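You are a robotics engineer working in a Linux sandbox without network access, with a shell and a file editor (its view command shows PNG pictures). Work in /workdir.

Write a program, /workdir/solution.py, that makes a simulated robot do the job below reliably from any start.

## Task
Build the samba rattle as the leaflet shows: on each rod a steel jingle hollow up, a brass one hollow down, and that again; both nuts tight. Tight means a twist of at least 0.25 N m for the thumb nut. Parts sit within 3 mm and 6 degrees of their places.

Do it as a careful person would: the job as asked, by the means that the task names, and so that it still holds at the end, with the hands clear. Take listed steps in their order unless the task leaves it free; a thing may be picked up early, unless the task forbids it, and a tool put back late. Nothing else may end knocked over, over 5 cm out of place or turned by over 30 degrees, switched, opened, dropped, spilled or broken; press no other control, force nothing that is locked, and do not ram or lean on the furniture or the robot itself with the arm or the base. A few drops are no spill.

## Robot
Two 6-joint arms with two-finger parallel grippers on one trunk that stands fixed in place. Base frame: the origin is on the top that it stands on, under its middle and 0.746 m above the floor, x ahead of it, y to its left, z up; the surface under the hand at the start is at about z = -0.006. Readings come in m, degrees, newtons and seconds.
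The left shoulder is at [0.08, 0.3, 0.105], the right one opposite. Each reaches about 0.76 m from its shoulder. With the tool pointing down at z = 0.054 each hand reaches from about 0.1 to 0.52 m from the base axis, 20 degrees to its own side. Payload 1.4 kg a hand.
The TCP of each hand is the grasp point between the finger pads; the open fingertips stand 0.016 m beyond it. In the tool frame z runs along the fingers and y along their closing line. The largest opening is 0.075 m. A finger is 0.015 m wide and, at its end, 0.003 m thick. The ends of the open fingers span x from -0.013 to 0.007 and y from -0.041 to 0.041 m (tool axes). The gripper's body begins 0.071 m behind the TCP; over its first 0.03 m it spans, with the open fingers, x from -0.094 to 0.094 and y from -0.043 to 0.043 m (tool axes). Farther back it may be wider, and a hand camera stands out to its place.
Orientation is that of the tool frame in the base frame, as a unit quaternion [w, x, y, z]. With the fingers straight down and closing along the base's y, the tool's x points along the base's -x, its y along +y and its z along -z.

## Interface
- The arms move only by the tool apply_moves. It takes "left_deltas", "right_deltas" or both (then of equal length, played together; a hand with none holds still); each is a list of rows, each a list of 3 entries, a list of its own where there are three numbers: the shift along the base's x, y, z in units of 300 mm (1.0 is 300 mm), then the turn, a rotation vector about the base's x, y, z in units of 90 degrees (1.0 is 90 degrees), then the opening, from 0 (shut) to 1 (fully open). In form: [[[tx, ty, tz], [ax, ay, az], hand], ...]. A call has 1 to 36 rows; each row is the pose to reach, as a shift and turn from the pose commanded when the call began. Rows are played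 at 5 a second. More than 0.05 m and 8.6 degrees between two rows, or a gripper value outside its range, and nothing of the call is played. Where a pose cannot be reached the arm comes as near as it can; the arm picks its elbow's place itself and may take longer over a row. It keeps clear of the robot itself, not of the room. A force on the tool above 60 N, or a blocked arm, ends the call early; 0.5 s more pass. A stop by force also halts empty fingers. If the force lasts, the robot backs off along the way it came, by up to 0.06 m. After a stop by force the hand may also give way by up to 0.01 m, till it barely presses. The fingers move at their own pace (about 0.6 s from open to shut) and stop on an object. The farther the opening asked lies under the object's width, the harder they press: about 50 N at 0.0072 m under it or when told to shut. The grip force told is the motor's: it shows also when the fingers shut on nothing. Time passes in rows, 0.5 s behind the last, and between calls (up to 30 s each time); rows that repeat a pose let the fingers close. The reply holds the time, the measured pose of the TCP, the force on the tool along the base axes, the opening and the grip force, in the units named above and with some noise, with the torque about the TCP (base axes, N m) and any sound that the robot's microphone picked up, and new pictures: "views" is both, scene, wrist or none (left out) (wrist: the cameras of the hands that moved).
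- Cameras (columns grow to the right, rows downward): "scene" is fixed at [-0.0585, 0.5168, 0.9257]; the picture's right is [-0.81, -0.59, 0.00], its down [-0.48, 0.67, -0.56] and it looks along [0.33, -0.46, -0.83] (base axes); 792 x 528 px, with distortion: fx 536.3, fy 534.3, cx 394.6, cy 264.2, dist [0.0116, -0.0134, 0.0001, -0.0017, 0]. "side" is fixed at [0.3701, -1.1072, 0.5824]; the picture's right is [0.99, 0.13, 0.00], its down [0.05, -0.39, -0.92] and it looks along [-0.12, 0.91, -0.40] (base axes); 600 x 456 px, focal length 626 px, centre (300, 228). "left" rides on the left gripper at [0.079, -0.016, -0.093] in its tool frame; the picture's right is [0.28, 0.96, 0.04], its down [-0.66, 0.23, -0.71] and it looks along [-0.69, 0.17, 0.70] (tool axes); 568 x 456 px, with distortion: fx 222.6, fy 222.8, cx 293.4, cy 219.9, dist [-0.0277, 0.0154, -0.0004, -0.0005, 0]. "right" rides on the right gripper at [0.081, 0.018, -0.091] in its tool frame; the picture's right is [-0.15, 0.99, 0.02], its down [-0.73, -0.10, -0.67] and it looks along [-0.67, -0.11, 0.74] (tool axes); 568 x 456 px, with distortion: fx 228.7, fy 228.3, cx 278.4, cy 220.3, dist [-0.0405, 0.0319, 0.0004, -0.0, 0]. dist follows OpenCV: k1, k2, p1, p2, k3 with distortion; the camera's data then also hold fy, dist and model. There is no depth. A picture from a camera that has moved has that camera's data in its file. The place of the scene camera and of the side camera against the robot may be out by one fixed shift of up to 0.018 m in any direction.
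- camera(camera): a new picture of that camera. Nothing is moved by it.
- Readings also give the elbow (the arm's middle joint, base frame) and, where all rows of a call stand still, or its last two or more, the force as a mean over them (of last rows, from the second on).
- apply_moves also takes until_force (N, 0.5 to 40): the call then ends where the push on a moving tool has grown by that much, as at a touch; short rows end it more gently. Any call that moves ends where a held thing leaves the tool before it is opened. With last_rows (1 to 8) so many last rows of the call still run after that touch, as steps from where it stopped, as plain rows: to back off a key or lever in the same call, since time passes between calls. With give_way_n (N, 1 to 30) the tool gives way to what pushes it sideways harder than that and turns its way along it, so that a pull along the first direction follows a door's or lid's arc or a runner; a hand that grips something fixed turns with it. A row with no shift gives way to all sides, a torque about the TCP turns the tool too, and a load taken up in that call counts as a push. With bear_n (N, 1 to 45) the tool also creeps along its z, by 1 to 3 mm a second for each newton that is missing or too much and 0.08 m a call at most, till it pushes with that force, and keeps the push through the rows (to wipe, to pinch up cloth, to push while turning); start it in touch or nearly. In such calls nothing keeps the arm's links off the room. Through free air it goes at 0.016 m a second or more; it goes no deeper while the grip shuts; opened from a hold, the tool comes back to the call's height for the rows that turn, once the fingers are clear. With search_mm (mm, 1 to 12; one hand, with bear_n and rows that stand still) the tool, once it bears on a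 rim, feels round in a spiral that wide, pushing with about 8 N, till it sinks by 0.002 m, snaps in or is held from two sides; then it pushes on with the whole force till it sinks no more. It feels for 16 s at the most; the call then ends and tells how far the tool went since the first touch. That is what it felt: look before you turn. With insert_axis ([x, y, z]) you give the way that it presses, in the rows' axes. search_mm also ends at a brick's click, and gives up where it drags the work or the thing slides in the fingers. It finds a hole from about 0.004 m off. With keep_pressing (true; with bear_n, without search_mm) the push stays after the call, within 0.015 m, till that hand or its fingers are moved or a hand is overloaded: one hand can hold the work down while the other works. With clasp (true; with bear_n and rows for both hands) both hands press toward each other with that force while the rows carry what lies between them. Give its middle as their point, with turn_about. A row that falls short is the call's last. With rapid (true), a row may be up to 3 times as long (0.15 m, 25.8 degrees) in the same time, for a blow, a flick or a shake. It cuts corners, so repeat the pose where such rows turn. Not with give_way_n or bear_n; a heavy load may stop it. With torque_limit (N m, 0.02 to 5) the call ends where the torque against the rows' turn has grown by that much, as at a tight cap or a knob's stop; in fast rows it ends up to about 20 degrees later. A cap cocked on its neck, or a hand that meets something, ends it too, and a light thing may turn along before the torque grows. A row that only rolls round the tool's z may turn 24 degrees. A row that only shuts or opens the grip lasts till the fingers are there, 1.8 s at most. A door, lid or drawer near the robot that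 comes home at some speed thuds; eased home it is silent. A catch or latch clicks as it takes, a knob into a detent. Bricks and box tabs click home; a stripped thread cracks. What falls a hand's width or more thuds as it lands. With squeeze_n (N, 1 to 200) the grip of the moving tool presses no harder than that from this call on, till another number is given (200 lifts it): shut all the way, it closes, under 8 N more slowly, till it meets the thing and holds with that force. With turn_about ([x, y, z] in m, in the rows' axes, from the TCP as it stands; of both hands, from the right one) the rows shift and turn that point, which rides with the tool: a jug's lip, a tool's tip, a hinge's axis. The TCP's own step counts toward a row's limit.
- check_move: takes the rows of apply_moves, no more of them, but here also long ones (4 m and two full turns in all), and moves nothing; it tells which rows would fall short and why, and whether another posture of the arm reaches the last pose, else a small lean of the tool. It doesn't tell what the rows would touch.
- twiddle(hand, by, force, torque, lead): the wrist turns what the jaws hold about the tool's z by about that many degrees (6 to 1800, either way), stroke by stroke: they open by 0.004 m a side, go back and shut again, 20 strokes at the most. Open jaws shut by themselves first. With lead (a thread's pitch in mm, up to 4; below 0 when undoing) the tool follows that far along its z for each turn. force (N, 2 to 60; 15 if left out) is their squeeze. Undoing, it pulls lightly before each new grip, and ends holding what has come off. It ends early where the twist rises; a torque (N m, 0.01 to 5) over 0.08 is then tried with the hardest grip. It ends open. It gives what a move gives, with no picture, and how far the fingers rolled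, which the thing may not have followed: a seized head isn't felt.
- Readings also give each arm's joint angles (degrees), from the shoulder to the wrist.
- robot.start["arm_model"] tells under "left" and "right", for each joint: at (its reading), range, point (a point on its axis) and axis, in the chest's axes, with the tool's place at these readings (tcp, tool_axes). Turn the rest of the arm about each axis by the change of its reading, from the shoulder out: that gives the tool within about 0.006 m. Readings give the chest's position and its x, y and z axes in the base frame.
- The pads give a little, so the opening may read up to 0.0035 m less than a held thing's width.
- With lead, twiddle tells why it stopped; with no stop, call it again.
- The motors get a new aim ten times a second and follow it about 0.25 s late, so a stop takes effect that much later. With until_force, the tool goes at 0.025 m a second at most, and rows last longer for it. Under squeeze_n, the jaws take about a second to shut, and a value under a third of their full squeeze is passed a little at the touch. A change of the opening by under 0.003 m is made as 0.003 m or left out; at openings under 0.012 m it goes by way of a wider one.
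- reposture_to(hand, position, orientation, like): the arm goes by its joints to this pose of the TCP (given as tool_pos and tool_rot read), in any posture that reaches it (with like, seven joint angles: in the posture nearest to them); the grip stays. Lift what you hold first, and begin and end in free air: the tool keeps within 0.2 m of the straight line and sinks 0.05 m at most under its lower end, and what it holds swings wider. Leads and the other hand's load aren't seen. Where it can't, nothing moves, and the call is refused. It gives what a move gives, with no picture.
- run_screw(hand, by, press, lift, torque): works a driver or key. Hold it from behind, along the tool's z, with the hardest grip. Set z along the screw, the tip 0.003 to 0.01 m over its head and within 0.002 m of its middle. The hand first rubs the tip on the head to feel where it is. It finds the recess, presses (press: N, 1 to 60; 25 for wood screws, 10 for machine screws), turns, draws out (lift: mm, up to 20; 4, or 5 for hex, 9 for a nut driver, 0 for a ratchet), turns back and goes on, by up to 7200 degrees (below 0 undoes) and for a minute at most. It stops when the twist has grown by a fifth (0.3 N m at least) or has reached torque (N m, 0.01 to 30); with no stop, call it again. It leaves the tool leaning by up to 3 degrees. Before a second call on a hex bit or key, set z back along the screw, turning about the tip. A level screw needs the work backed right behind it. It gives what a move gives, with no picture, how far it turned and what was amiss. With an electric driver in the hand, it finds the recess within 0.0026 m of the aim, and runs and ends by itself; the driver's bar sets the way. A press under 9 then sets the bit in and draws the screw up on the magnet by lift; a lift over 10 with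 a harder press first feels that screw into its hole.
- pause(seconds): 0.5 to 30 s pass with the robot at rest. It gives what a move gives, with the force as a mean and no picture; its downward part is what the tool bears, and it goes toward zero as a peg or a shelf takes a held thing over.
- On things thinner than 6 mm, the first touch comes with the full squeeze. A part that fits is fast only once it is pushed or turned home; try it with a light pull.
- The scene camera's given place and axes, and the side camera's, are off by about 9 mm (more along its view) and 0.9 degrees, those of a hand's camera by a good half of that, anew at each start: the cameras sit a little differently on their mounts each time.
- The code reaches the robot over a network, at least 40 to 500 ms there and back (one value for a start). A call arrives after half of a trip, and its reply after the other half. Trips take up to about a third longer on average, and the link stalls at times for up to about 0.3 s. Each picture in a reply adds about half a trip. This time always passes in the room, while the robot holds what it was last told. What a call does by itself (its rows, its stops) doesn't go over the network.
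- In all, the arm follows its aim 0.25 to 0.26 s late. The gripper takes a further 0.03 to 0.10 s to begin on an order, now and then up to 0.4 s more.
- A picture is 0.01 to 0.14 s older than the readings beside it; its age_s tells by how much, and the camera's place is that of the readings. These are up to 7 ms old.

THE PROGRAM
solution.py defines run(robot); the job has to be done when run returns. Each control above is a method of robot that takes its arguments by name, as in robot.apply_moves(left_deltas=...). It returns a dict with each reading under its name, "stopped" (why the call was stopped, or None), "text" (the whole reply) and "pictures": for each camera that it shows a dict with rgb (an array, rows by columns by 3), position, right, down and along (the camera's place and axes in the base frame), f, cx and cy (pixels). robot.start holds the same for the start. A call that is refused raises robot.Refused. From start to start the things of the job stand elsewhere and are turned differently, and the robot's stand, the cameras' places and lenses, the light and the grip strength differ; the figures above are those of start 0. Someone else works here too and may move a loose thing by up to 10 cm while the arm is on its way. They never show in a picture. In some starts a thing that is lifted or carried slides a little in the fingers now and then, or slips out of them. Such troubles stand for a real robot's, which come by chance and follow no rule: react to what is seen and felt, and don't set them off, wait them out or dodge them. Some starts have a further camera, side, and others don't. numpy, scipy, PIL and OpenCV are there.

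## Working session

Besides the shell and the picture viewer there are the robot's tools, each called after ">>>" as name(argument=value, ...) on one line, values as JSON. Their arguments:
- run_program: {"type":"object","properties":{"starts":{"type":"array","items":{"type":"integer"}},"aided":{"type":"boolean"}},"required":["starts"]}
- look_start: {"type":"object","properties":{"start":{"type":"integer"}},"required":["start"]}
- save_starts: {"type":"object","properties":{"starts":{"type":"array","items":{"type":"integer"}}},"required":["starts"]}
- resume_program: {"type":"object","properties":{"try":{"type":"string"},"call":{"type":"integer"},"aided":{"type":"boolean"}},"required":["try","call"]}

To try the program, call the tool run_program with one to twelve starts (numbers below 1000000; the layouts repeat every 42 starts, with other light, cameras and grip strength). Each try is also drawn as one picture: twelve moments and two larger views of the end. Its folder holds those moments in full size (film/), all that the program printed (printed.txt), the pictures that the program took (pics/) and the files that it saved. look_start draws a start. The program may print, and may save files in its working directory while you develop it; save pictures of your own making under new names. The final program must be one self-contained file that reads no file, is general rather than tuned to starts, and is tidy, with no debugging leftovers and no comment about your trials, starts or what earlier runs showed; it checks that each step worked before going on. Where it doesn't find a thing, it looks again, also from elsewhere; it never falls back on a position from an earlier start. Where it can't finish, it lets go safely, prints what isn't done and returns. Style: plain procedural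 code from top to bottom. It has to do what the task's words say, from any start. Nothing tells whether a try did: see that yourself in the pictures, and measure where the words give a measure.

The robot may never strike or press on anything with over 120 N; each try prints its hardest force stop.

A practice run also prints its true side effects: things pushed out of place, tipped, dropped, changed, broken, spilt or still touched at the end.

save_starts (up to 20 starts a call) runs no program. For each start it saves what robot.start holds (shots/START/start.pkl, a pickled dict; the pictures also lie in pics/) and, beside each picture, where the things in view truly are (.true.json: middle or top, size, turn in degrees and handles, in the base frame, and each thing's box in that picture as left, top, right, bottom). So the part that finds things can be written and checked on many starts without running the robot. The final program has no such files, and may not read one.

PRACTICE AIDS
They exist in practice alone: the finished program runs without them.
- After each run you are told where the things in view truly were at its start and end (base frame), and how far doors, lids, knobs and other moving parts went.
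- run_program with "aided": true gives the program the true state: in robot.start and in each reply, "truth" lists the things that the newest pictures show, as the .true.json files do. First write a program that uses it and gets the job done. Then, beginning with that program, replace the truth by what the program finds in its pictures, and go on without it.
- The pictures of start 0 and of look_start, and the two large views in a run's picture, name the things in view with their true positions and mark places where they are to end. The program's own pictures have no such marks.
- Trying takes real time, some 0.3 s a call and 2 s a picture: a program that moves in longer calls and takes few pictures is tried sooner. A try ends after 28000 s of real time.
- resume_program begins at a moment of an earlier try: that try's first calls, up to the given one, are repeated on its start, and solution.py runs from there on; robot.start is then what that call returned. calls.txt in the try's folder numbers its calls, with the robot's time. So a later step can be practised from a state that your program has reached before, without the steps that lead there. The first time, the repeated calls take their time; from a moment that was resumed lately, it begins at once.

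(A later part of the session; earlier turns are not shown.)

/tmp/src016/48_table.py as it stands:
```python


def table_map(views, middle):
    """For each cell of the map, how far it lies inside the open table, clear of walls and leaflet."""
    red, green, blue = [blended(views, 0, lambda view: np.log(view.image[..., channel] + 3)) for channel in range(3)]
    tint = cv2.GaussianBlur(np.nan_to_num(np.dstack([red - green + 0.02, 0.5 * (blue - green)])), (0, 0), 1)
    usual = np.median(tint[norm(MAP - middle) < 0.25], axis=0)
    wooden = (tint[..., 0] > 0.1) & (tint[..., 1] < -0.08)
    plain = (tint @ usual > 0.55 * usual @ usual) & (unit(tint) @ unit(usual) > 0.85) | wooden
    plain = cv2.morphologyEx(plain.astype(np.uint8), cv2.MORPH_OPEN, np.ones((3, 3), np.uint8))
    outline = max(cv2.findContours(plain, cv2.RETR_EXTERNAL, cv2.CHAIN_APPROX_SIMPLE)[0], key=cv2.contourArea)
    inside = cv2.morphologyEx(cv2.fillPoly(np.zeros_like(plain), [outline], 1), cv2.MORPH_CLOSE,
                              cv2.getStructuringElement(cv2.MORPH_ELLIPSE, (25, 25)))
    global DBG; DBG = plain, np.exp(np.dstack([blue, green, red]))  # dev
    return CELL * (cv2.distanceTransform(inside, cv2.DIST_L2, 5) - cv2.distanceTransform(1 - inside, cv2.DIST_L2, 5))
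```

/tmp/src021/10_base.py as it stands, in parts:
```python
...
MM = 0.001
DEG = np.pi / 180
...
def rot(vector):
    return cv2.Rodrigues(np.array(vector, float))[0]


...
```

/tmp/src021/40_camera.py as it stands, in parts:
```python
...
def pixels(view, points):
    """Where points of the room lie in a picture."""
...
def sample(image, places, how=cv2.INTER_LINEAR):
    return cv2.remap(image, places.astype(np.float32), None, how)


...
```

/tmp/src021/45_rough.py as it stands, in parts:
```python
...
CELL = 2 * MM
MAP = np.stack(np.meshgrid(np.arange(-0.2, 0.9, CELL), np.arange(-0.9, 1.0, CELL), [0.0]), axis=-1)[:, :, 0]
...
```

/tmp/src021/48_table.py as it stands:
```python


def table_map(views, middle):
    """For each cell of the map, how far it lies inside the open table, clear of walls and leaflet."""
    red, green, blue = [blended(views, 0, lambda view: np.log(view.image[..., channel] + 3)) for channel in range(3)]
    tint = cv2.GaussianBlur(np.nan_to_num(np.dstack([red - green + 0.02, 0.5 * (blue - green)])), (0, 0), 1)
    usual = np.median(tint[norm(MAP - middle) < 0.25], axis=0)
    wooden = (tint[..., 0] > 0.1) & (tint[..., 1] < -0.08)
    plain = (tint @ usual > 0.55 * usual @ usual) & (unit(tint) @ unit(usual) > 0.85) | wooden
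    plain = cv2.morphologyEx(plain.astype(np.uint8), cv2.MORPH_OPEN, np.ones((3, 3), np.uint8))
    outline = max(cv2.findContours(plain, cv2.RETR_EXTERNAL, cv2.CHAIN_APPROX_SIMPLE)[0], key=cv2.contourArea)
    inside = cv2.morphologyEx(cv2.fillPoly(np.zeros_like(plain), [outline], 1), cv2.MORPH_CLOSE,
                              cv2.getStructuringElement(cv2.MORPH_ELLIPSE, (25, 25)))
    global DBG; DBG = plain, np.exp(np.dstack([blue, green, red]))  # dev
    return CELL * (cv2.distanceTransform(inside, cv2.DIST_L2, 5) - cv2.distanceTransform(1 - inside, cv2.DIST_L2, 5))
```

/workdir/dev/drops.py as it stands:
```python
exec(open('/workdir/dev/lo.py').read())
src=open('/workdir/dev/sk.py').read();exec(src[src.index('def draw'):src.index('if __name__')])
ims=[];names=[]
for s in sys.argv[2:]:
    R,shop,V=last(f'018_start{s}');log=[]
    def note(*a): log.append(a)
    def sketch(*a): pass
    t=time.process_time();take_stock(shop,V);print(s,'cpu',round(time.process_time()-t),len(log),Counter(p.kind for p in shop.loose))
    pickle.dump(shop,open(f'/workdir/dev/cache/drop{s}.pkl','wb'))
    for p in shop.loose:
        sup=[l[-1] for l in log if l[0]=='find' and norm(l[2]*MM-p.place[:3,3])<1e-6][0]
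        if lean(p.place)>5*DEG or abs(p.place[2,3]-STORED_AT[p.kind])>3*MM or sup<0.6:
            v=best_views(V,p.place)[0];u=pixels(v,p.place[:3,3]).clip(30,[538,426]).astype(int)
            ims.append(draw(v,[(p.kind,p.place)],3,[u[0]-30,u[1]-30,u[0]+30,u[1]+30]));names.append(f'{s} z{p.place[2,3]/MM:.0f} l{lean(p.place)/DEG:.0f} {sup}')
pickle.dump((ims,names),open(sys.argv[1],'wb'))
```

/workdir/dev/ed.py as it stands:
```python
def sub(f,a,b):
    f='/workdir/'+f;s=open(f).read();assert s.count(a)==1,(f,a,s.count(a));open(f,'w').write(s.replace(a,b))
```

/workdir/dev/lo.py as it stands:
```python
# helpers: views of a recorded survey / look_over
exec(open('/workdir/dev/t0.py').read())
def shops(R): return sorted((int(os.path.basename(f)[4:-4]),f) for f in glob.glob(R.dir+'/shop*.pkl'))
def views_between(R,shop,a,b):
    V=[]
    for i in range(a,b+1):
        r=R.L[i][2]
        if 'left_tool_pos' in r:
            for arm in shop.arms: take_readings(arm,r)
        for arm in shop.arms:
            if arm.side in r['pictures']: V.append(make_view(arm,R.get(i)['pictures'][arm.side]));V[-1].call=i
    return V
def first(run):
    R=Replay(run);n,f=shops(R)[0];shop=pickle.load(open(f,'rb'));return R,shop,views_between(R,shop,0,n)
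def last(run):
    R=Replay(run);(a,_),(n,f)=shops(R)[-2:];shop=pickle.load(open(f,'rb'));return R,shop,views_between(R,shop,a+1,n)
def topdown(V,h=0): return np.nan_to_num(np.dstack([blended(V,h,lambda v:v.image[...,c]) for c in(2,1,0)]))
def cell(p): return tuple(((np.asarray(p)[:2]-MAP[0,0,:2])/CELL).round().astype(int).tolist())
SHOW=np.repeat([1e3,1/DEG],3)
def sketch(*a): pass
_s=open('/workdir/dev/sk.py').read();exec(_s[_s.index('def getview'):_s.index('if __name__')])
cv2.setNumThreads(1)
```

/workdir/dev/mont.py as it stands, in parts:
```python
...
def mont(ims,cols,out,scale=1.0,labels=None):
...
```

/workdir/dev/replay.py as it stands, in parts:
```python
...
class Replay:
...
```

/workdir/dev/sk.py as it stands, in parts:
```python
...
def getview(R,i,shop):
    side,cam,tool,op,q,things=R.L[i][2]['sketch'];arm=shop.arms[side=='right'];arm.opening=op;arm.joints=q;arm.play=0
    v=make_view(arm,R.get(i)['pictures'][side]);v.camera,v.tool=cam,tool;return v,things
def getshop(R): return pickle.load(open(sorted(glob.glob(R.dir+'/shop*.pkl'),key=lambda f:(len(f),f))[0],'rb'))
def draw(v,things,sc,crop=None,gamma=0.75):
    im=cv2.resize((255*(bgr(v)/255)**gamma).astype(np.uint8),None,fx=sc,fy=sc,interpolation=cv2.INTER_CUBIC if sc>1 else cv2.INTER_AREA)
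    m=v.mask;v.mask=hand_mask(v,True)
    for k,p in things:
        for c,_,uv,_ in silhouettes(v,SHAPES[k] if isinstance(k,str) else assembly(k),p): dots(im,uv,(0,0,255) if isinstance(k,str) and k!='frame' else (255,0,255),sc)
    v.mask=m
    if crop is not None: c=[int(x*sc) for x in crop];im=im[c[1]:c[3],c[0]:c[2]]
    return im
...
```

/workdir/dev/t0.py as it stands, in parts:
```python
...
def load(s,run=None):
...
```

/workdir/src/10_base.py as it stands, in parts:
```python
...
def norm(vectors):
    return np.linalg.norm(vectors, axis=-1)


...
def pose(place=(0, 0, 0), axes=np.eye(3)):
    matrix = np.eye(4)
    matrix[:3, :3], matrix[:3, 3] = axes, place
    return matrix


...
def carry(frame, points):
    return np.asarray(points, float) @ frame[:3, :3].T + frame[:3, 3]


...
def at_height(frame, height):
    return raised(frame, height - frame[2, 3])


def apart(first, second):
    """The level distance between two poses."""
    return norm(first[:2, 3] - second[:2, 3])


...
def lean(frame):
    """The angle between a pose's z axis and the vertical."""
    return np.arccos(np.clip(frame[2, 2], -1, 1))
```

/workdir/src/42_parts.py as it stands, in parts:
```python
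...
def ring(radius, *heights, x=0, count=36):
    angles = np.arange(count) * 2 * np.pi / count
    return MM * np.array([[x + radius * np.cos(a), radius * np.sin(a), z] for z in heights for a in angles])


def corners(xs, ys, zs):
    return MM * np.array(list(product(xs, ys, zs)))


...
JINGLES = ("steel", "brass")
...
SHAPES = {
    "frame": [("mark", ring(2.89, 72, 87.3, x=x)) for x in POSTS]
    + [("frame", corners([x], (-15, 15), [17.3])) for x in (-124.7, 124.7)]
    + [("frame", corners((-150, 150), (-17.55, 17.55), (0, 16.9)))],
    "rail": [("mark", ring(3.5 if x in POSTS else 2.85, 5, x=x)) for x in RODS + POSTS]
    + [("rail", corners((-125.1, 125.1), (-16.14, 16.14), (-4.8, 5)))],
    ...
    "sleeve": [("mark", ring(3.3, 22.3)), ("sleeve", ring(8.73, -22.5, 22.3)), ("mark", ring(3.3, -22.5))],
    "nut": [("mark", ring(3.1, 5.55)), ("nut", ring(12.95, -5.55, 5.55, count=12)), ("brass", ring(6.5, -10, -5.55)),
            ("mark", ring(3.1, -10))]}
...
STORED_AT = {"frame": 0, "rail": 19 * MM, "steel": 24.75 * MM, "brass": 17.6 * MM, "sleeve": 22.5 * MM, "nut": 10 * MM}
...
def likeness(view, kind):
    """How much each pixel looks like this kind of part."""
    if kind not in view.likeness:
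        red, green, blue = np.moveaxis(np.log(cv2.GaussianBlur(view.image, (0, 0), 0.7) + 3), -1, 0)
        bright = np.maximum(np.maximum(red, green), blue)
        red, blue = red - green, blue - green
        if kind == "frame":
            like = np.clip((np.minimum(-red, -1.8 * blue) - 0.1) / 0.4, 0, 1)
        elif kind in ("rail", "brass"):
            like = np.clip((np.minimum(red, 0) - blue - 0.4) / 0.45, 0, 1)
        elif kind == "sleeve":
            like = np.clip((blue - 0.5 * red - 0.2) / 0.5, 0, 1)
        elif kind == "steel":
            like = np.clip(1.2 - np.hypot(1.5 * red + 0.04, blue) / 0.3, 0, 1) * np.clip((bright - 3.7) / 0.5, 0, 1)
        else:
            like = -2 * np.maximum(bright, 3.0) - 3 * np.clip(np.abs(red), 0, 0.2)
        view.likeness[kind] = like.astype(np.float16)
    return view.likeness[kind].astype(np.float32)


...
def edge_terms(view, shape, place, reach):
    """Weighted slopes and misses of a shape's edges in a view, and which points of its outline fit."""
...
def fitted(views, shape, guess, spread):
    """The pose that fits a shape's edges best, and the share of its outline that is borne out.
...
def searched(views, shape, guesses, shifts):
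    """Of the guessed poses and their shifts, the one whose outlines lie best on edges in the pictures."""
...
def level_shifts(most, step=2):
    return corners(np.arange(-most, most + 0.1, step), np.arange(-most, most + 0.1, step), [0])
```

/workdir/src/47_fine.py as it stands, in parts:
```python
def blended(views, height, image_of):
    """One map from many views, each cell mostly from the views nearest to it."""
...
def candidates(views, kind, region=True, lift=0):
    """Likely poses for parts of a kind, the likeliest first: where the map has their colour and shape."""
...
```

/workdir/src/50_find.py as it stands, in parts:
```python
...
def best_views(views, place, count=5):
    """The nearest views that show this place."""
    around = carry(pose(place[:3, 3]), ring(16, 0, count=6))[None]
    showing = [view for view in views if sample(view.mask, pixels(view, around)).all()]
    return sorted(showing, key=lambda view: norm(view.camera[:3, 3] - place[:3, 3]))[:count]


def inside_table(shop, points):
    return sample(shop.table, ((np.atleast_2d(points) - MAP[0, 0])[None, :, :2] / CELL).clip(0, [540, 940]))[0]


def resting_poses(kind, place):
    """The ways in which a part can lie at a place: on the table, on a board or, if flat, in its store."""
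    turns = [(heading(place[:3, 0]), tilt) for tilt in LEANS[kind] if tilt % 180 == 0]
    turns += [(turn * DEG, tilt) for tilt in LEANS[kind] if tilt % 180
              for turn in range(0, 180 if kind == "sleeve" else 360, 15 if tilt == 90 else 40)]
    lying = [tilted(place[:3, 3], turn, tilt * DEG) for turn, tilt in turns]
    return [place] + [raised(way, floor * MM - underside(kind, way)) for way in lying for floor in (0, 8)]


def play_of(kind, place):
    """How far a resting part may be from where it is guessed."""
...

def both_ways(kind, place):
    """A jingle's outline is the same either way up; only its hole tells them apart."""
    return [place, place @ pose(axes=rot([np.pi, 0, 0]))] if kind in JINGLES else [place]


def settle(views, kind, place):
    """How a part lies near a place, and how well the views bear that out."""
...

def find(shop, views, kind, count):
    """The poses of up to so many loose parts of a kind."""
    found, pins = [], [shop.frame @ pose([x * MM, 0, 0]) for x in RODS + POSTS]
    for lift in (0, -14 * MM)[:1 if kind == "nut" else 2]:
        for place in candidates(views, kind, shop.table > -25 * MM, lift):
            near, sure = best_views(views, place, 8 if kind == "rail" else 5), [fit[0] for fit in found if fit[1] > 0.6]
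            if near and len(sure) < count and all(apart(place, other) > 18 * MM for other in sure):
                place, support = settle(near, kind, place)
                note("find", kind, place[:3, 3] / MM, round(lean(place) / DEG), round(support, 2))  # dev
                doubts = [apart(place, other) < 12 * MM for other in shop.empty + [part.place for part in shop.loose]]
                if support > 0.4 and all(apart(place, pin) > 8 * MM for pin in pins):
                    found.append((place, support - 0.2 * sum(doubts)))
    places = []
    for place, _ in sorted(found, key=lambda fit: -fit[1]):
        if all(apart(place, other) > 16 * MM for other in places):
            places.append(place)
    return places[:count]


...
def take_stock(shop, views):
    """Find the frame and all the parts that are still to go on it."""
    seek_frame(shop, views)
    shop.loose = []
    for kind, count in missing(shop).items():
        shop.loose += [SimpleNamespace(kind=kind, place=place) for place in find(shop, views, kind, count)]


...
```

View /tmp/a.png

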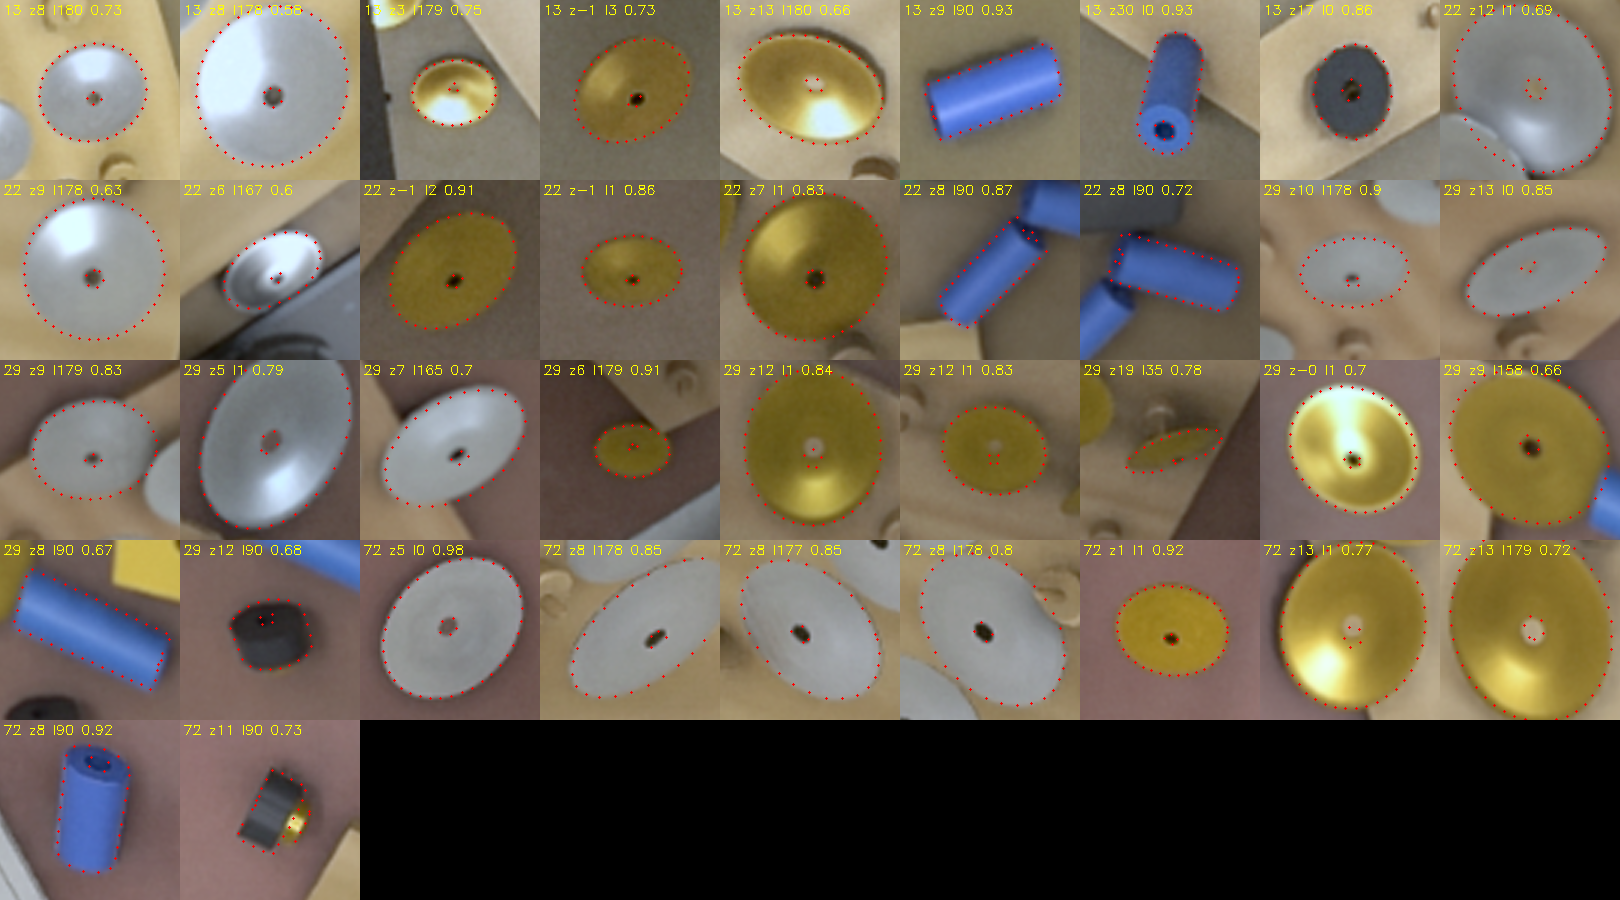

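```bash
cd /workdir && cat > /tmp/t.py <<'E'
exec(open('/workdir/dev/lo.py').read())
ims=[];names=[]
for s,kind,px,py in((13,'steel',1408-799,305),(22,'nut',381,828-570)):
    R,shop,V=last(f'018_start{s}');y=cell(shop.frame[:3,3])[1]
    p=pose([MAP[0,0,0]+(420-py/1.7)*CELL,MAP[0,0,1]+(y+235-px/1.7)*CELL,STORED_AT[kind]])
    for lift in(0,-14*MM): print(s,[round(apart(c,p)/MM) for c in candidates(V,kind,shop.table>-25*MM,lift)])
    near=best_views(V,p);q,sup=settle(near,kind,p);print(p[:3,3]/MM,q[:3,3]/MM,lean(q)/DEG,sup)
    for v in near[:4]:
        u=pixels(v,q[:3,3]).clip(30,[538,426]).astype(int);ims.append(draw(v,[(kind,q)],3,[u[0]-30,u[1]-30,u[0]+30,u[1]+30]));names.append(s)
mont(ims,8,'/tmp/a.png',1,names)
E
python3 /tmp/t.py
```

```text
13 [483, 565, 483, 537, 536, 191, 755, 460, 617, 809, 618, 471]
13 [563, 483, 535, 482, 534, 453, 637, 185, 196, 343, 630, 442]
[ 281.18 -372.47   24.75] [ 280.66 -375.23    4.05] 1.0570188126463782 0.18229166666666666
22 [94, 286, 200, 553, 168, 299, 280, 292, 365, 538, 743, 561]
22 [94, 2, 297, 579, 161, 780, 419, 316, 166, 616, 500, 289]
[336.47 -24.24  10.  ] [333.48 -25.25   8.64] 0.02261301991383463 0.3467741935483871
```

View /tmp/a.png

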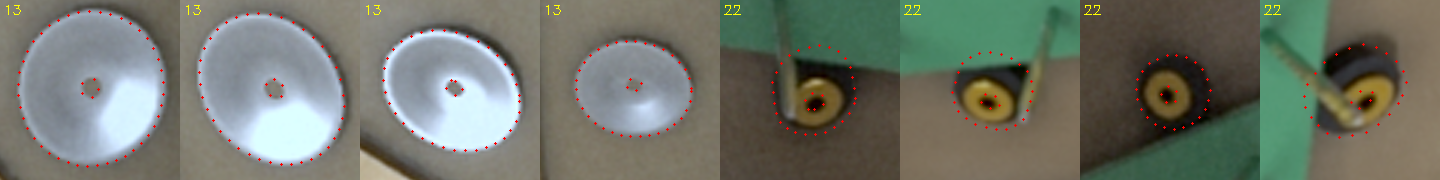

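```bash
cd /workdir && cat > /tmp/t.py <<'E'
exec(open('/workdir/dev/lo.py').read())
A=[]
for d in sorted(glob.glob('runs/02[01]_*')+glob.glob('runs/01[89]_*')):
    R,shop,V=first(d[5:]);row=[]
    for arm in shop.arms:
        px=[sample(v.image,pixels(v,carry(p.place,ring(16,-1)))[None])[0] for p in shop.loose if p.kind=='steel' for v in best_views([v for v in V if v.arm is arm],p.place,3)]
        c=np.log(np.vstack(px)+3) if px else np.zeros((1,3));row+=list(np.median(c[:,[0,2]]-c[:,1:2],0))
    v=V[0];P=MAP[(shop.table>0.05)][::200];u=pixels(v,P)[None];c=np.log(sample(v.image,u)[0][sample(v.mask,u)[0]>0]+3);row+=list(np.median(c[:,[0,2]]-c[:,1:2],0));A.append(row)
    if d.endswith('t13'): print(np.array(row))
print(np.percentile(A,[0,10,50,90,100],axis=0))
R=Replay('016_start30');shop=getshop(R)
for i in(682,805,810,847):
    v,th=getview(R,i,shop);p=at_height(th[0][1],10*MM);out=[]
    for r in(6.5,7,7.5,8):
        SHAPES['nut'][2]=('brass',ring(r,-10,-5.55));q,s=settle([v],'nut',p);t=edge_terms(v,SHAPES['nut'],q,2)[0];out+=[round(float(s),2),round(float(np.abs(t[:,-1]).mean()),2),'|']
    print(i,q[:3,3]/MM,q[:3,2],*out)
E
python3 /tmp/t.py
```

```text
[-0.06  0.08 -0.05  0.04  0.09 -0.36]
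[[-0.06 -0.03 -0.05 -0.03  0.08 -0.36]
 [-0.05 -0.01 -0.03 -0.02  0.1  -0.26]
 [-0.03  0.01 -0.02 -0.    0.15 -0.07]
 [-0.02  0.03  0.01  0.02  0.25  0.03]
 [-0.01  0.08  0.03  0.04  0.29  0.07]]
682 [340.56 -25.09  11.78] [-0.66 -0.75 -0.  ] 0.79 0.44 | 0.82 0.46 | 0.76 0.49 | 0.7 0.46 |
805 [341.28 -23.43  11.83] [-0.67 -0.74  0.  ] 0.76 0.31 | 0.76 0.39 | 0.78 0.36 | 0.82 0.37 |
810 [341.68 -20.59  12.44] [-0.52  0.85 -0.  ] 0.59 0.35 | 0.59 0.35 | 0.59 0.35 | 0.59 0.35 |
847 [410.08 238.3   10.06] [-0.05  0.    1.  ] 0.17 0.28 | 0.17 0.28 | 0.17 0.28 | 0.17 0.28 |
```

```bash
cd /workdir && python3 - <<'E'
exec(open('dev/ed.py').read())
f='src/42_parts.py'
sub(f,'ring(6.5, -10','ring(7.2, -10')
sub(f,'''            like = np.clip(1.2 - np.hypot(1.5 * red + 0.04, blue) / 0.3, 0, 1) * np.clip((bright - 3.7) / 0.5, 0, 1)
''','''            tint = np.hypot(1.5 * red + 0.05, np.minimum(blue, 0.4 * blue))
            like = np.clip(1.2 - tint / 0.3, 0, 1) * np.clip((bright - 3.7) / 0.5, 0, 1)
''')
f='src/50_find.py'
s=open(f).read()
a=s.index('def both_ways');b=s.index('def find(')
s=s[:a]+'''def which_way_up(views, kind, place):
    """A jingle's outline is the same either way up, but off its peg its hole tells."""
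    if kind not in JINGLES or abs(place[2, 3] - STORED_AT[kind]) < 3 * MM and lean(place) < 8 * DEG:
        return place
    ways = [place, place @ pose(axes=rot([np.pi, 0, 0]))]
    return pose(place[:3, 3], searched(views, SHAPES[kind][:1], ways, corners(*[(-0.7, 0, 0.7)] * 3))[:3, :3])


def settle(views, kind, place):
    """How a part lies near a place, and how well the views bear that out."""
    fits = []
    for guesses, most in ([place], 6), (resting_poses(kind, place), 12):
        if not fits or fits[0][1] < 0.75 or abs(fits[0][0][2, 3] - place[2, 3]) > 3 * MM:
            guess = searched(views, SHAPES[kind], guesses, level_shifts(24 if kind == "sleeve" else most))
            fits.append(fitted(views, SHAPES[kind], guess, play_of(kind, guess)))
    place, support = max(fits, key=lambda fit: fit[1])
    return which_way_up(views, kind, place), support


'''+s[b:]
s=s.replace('''(0, -14 * MM)[:1 if kind == "nut" else 2]''','(0, -13 * MM)').replace('[place] + [raised','[raised').replace('at a place: on the table, on a board or, if flat, in its store.','at a place, on the table or on a board.')
open(f,'w').write(s)
E
export OMP_NUM_THREADS=1 OPENBLAS_NUM_THREADS=1; python3 dev/drops.py /tmp/1.pkl 13 22 & python3 dev/drops.py /tmp/2.pkl 29 72; wait; python3 -c "
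import pickle
for f in '12': print(pickle.load(open(f'/tmp/{f}.pkl','rb'))[1])"
```

```text
29 cpu 16 27 Counter({'steel': 6, 'brass': 6, 'sleeve': 2, 'nut': 2, 'rail': 1})
72 cpu 16 28 Counter({'steel': 6, 'brass': 6, 'sleeve': 2, 'nut': 2, 'rail': 1})
13 cpu 20 39 Counter({'steel': 6, 'brass': 6, 'sleeve': 2, 'nut': 2, 'rail': 1})
22 cpu 25 44 Counter({'steel': 6, 'brass': 6, 'sleeve': 2, 'nut': 2, 'rail': 1})
['13 z8 l180 0.76', '13 z9 l178 0.76', '13 z4 l179 0.5', '13 z3 l179 0.75', '13 z-1 l3 0.73', '13 z12 l179 0.69', '13 z30 l0 0.94', '13 z9 l90 0.93', '13 z18 l0 0.92', '22 z12 l1 0.75', '22 z9 l179 0.75', '22 z6 l167 0.62', '22 z-1 l2 0.91', '22 z-1 l1 0.86', '22 z7 l1 0.83', '22 z8 l90 0.87', '22 z8 l90 0.72', '22 z7 l180 0.58']
['29 z10 l178 0.9', '29 z13 l0 0.85', '29 z9 l179 0.83', '29 z5 l1 0.79', '29 z7 l165 0.71', '29 z6 l179 0.91', '29 z12 l179 0.84', '29 z12 l179 0.83', '29 z19 l35 0.78', '29 z-0 l1 0.7', '29 z9 l158 0.66', '29 z8 l90 0.67', '29 z12 l90 0.69', '72 z5 l0 0.98', '72 z8 l177 0.86', '72 z8 l178 0.85', '72 z8 l178 0.8', '72 z1 l1 0.92', '72 z13 l179 0.77', '72 z13 l179 0.72', '72 z8 l90 0.92', '72 z11 l90 0.74']
```

```bash
cd /workdir && python3 - <<'E'
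exec(open('dev/ed.py').read())
f='src/50_find.py'
sub(f,'''    ways = [place, place @ pose(axes=rot([np.pi, 0, 0]))]
    return pose(place[:3, 3], searched(views, SHAPES[kind][:1], ways, corners(*[(-0.7, 0, 0.7)] * 3))[:3, :3])
''','''    return max(place, place @ pose(axes=rot([np.pi, 0, 0])),
               key=lambda way: sum(hole_contrast(view, kind, way) for view in views))
''')
sub(f,'''def which_way_up(''','''def hole_contrast(view, kind, place):
    """How much the spot where a jingle's hole should be stands out from all around it."""
    middles = SHAPES[kind][0][1].mean(axis=0) + level_shifts(1, 1)[:, None]
    spots = pixels(view, carry(place, middles + np.vstack([np.zeros(3), ring(4.5, 0, count=8)])))
    colours = np.log(sample(view.image, spots) + 10)
    colours = colours - 0.6 * colours.mean(axis=2, keepdims=True)
    return norm(colours[:, 1:] - colours[:, :1]).min(axis=1).max()


def which_way_up(''')
E
cat > /tmp/t.py <<'E'
exec(open('/workdir/dev/lo.py').read())
for s in (13,22,29,72):
    R,shop,V=last(f'018_start{s}');o=[]
    for p in pickle.load(open(f'dev/cache/drop{s}.pkl','rb')).loose:
        if p.kind in JINGLES:
            q=p.place if lean(p.place)<1.5 else p.place@pose(axes=rot([np.pi,0,0]))
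            sc=[sum(hole_contrast(v,p.kind,w) for v in best_views(V,q)) for w in(q,q@pose(axes=rot([np.pi,0,0])))]
            o.append(f'{p.kind[0]} z{q[2,3]/MM:.0f} l{lean(q)/DEG:.0f} {sc[0]:.2f}/{sc[1]:.2f}')
    print(s,'; '.join(o))
E
python3 /tmp/t.py
```

```text
13 s z24 l1 2.76/1.07; s z8 l0 0.10/3.80; s z9 l2 0.34/3.63; s z25 l0 2.51/1.78; s z24 l1 2.67/1.68; s z4 l1 0.02/0.03; b z16 l3 0.11/0.18; b z18 l1 1.23/0.37; b z3 l1 0.20/0.35; b z-1 l3 5.03/1.15; b z12 l1 0.49/2.10; b z17 l1 2.91/0.64
22 s z25 l0 2.72/1.46; s z25 l0 2.85/1.94; s z12 l1 1.51/0.40; s z9 l1 0.25/3.80; s z24 l1 1.83/0.96; s z6 l13 0.18/1.89; b z-1 l2 3.82/0.58; b z18 l1 1.98/1.19; b z-1 l1 3.11/0.31; b z7 l1 3.68/1.22; b z18 l1 3.01/0.62; b z18 l2 4.36/0.92
29 s z10 l2 0.05/2.42; s z13 l0 0.24/0.09; s z9 l1 0.06/3.12; s z24 l0 1.08/0.68; s z5 l1 2.05/0.56; s z7 l15 0.13/3.29; b z6 l1 0.22/0.80; b z12 l1 0.53/2.56; b z12 l1 0.63/2.52; b z19 l35 2.20/0.11; b z-0 l1 5.00/2.35; b z9 l22 1.00/3.28
72 s z5 l0 2.13/0.88; s z25 l0 1.08/0.51; s z24 l0 0.60/0.43; s z8 l3 0.04/1.95; s z8 l2 0.05/2.63; s z8 l2 0.06/3.27; b z1 l1 4.43/0.84; b z17 l0 3.26/0.68; b z13 l1 0.71/2.62; b z17 l1 3.23/1.29; b z13 l1 1.17/3.08; b z19 l1 3.15/1.36
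```

```bash
cd /workdir && cat > /tmp/t.py <<'E'
exec(open('/workdir/dev/lo.py').read())
R,shop,V=last(f'018_start13');print([p.place[:3,3]/MM for p in pickle.load(open(f'dev/cache/drop13.pkl','rb')).loose if p.kind=='steel'][-1])
p=pose([.2807,-.3752,.004])
for v in best_views(V,p):
    for r in(19,25,30):
        u=pixels(v,carry(p,ring(r,0)))[None];c=np.log(sample(v.image,u)[0]+3);print(r,np.median(c[:,[0,2]]-c[:,1:2],0),np.median(c).round(1),np.median(sample(likeness(v,'steel'),u)).round(2),end=' | ')
    print()
E
python3 /tmp/t.py
```

```text
[  90.08 -393.35    4.19]
19 [-0.09  0.09] 4.9 0.88 | 25 [ 0.03 -0.12] 4.4 0.66 | 30 [ 0.05 -0.15] 4.5 0.56 | 
19 [-0.1   0.11] 5.0 0.86 | 25 [ 0.03 -0.1 ] 4.6 0.72 | 30 [ 0.04 -0.13] 4.7 0.61 | 
19 [-0.11  0.13] 5.2 0.78 | 25 [ 0.02 -0.07] 4.6 0.86 | 30 [ 0.03 -0.1 ] 4.7 0.74 | 
19 [-0.07  0.07] 4.8 0.99 | 25 [ 0.06 -0.16] 4.4 0.49 | 30 [ 0.06 -0.18] 4.5 0.44 | 
19 [-0.15  0.15] 5.5 0.59 | 25 [-0.02 -0.01] 4.7 1.0 | 30 [ 0.01 -0.06] 4.7 0.93 | 
```

```bash
cd /workdir && python3 - <<'E'
exec(open('dev/ed.py').read())
f='src/42_parts.py'
sub(f,'''            tint = np.hypot(1.5 * red + 0.05, np.minimum(blue, 0.4 * blue))
            like = np.clip(1.2 - tint / 0.3, 0, 1) * np.clip((bright - 3.7) / 0.5, 0, 1)
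''','''            pale = np.clip(3 - np.hypot(red, blue) / 0.14, 0, 1) * np.clip((bright - 3.7) / 0.5, 0, 1)
            like = pale * np.clip(0.85 - 4 * red + 1.9 * blue, 0, 1.3)
''')
E
export OMP_NUM_THREADS=1 OPENBLAS_NUM_THREADS=1; python3 dev/drops.py /tmp/1.pkl 13 22 & python3 dev/drops.py /tmp/2.pkl 29 72; wait; python3 -c "
import pickle
for f in '12': print(pickle.load(open(f'/tmp/{f}.pkl','rb'))[1])"
cat /tmp/t2.py | head -20; for s in 21 24 26 33 37 12; do ls runs/*_start$s/shop*.pkl 2>/dev/null | head -1; done
```

```text
29 cpu 15 27 Counter({'steel': 6, 'brass': 6, 'sleeve': 2, 'nut': 2, 'rail': 1})
72 cpu 16 31 Counter({'steel': 6, 'brass': 6, 'sleeve': 2, 'nut': 2, 'rail': 1})
13 cpu 14 27 Counter({'steel': 6, 'brass': 6, 'sleeve': 2, 'nut': 2, 'rail': 1})
22 cpu 24 43 Counter({'steel': 6, 'brass': 6, 'sleeve': 2, 'nut': 2, 'rail': 1})
['13 z4 l2 0.91', '13 z8 l179 0.9', '13 z8 l180 0.85', '13 z3 l179 0.75', '13 z-1 l3 0.73', '13 z12 l179 0.69', '13 z30 l0 0.94', '13 z9 l90 0.93', '13 z18 l0 0.92', '22 z9 l178 0.82', '22 z12 l1 0.77', '22 z6 l165 0.63', '22 z-1 l2 0.91', '22 z-1 l1 0.86', '22 z7 l1 0.83', '22 z8 l90 0.87', '22 z8 l90 0.72', '22 z7 l180 0.58']
['29 z10 l178 0.9', '29 z9 l179 0.86', '29 z13 l0 0.85', '29 z5 l1 0.84', '29 z7 l165 0.74', '29 z6 l179 0.91', '29 z12 l179 0.84', '29 z12 l179 0.83', '29 z19 l35 0.78', '29 z-0 l1 0.7', '29 z9 l158 0.66', '29 z8 l90 0.67', '29 z12 l90 0.69', '72 z5 l0 0.98', '72 z8 l177 0.87', '72 z8 l177 0.87', '72 z9 l179 0.77', '72 z1 l1 0.92', '72 z13 l179 0.77', '72 z13 l179 0.72', '72 z8 l90 0.92', '72 z11 l90 0.74']
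import sys;sys.path.insert(0,'/workdir/dev')
from replay import *
import os,resource,time;os.chdir('/tmp')
exec(open('/workdir/solution.py').read())
def wrap(n):
    f=globals()[n]
    def g(*a,**k):
        r=f(*a,**k)
        if n=='survey': sys.exit()
        return r
    globals()[n]=g
for n in 'make_arm sweep find_mount rough_calibration fine_calibration table_map take_stock survey'.split(): wrap(n)
try: run(Replay(sys.argv[1]))
except End as e: print('end',e)
runs/010_start12/shop119.pkl
```

```bash
cd /workdir && python3 - <<'E'
exec(open('dev/ed.py').read())
f='src/48_table.py'
sub(f,'''    global DBG; DBG = plain, np.exp(np.dstack([blue, green, red]))  # dev
    return CELL * (cv2.distanceTransform(inside, cv2.DIST_L2, 5) - cv2.distanceTransform(1 - inside, cv2.DIST_L2, 5))
''','''    return depth_inside(inside)


def bare_map(views, table):
    """For each cell of the map, how far it is from anything that lies on the table."""
    def roughness(view):
        shade = np.log(cv2.GaussianBlur(view.image, (0, 0), 1.2) + 10)
        return cv2.morphologyEx(shade, cv2.MORPH_GRADIENT, np.ones((3, 3))).max(axis=2)

    smooth = (np.nan_to_num(blended(views, 4 * MM, roughness), nan=1) < 0.055) & (table > 0)
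    patches = cv2.connectedComponents(smooth.astype(np.uint8), connectivity=4)[1]
    return depth_inside((patches == np.bincount(patches[smooth]).argmax()).astype(np.uint8)) + 3 * MM
''')
sub(f,'''def table_map(''','''def read_map(cells, points):
    """A map's values at rows of points."""
    return sample(cells, ((points - MAP[0, 0])[..., :2] / CELL).clip(0, [540, 940]))


def depth_inside(region):
    return CELL * (cv2.distanceTransform(region, cv2.DIST_L2, 5) - cv2.distanceTransform(1 - region, cv2.DIST_L2, 5))


def table_map(''')
f='src/50_find.py'
sub(f,'''def inside_table(shop, points):
    return sample(shop.table, ((np.atleast_2d(points) - MAP[0, 0])[None, :, :2] / CELL).clip(0, [540, 940]))[0]


''','')
sub(f,'    shop.loose = []\n','    shop.bare, shop.loose = bare_map(views, shop.table), []\n')
E
cat > /tmp/t.py <<'E'
exec(open('/workdir/dev/lo.py').read())
ims=[];S=('018_start29','018_start13','019_start41','020_start23','021_start38','016_start10')
for s in S:
    R,shop,V=first(s);b=bare_map(V,shop.table)
    im=(255*(topdown(V,8*MM).clip(0,255)/255)**0.7).astype(np.uint8);im[b>3*MM,1]=200
    ims.append(np.rot90(im[200:800,85:440])[:,::-1].copy())
mont(ims,3,'/tmp/a.png',0.8,S)
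E
python3 /tmp/t.py
```

```text
(no output)
```

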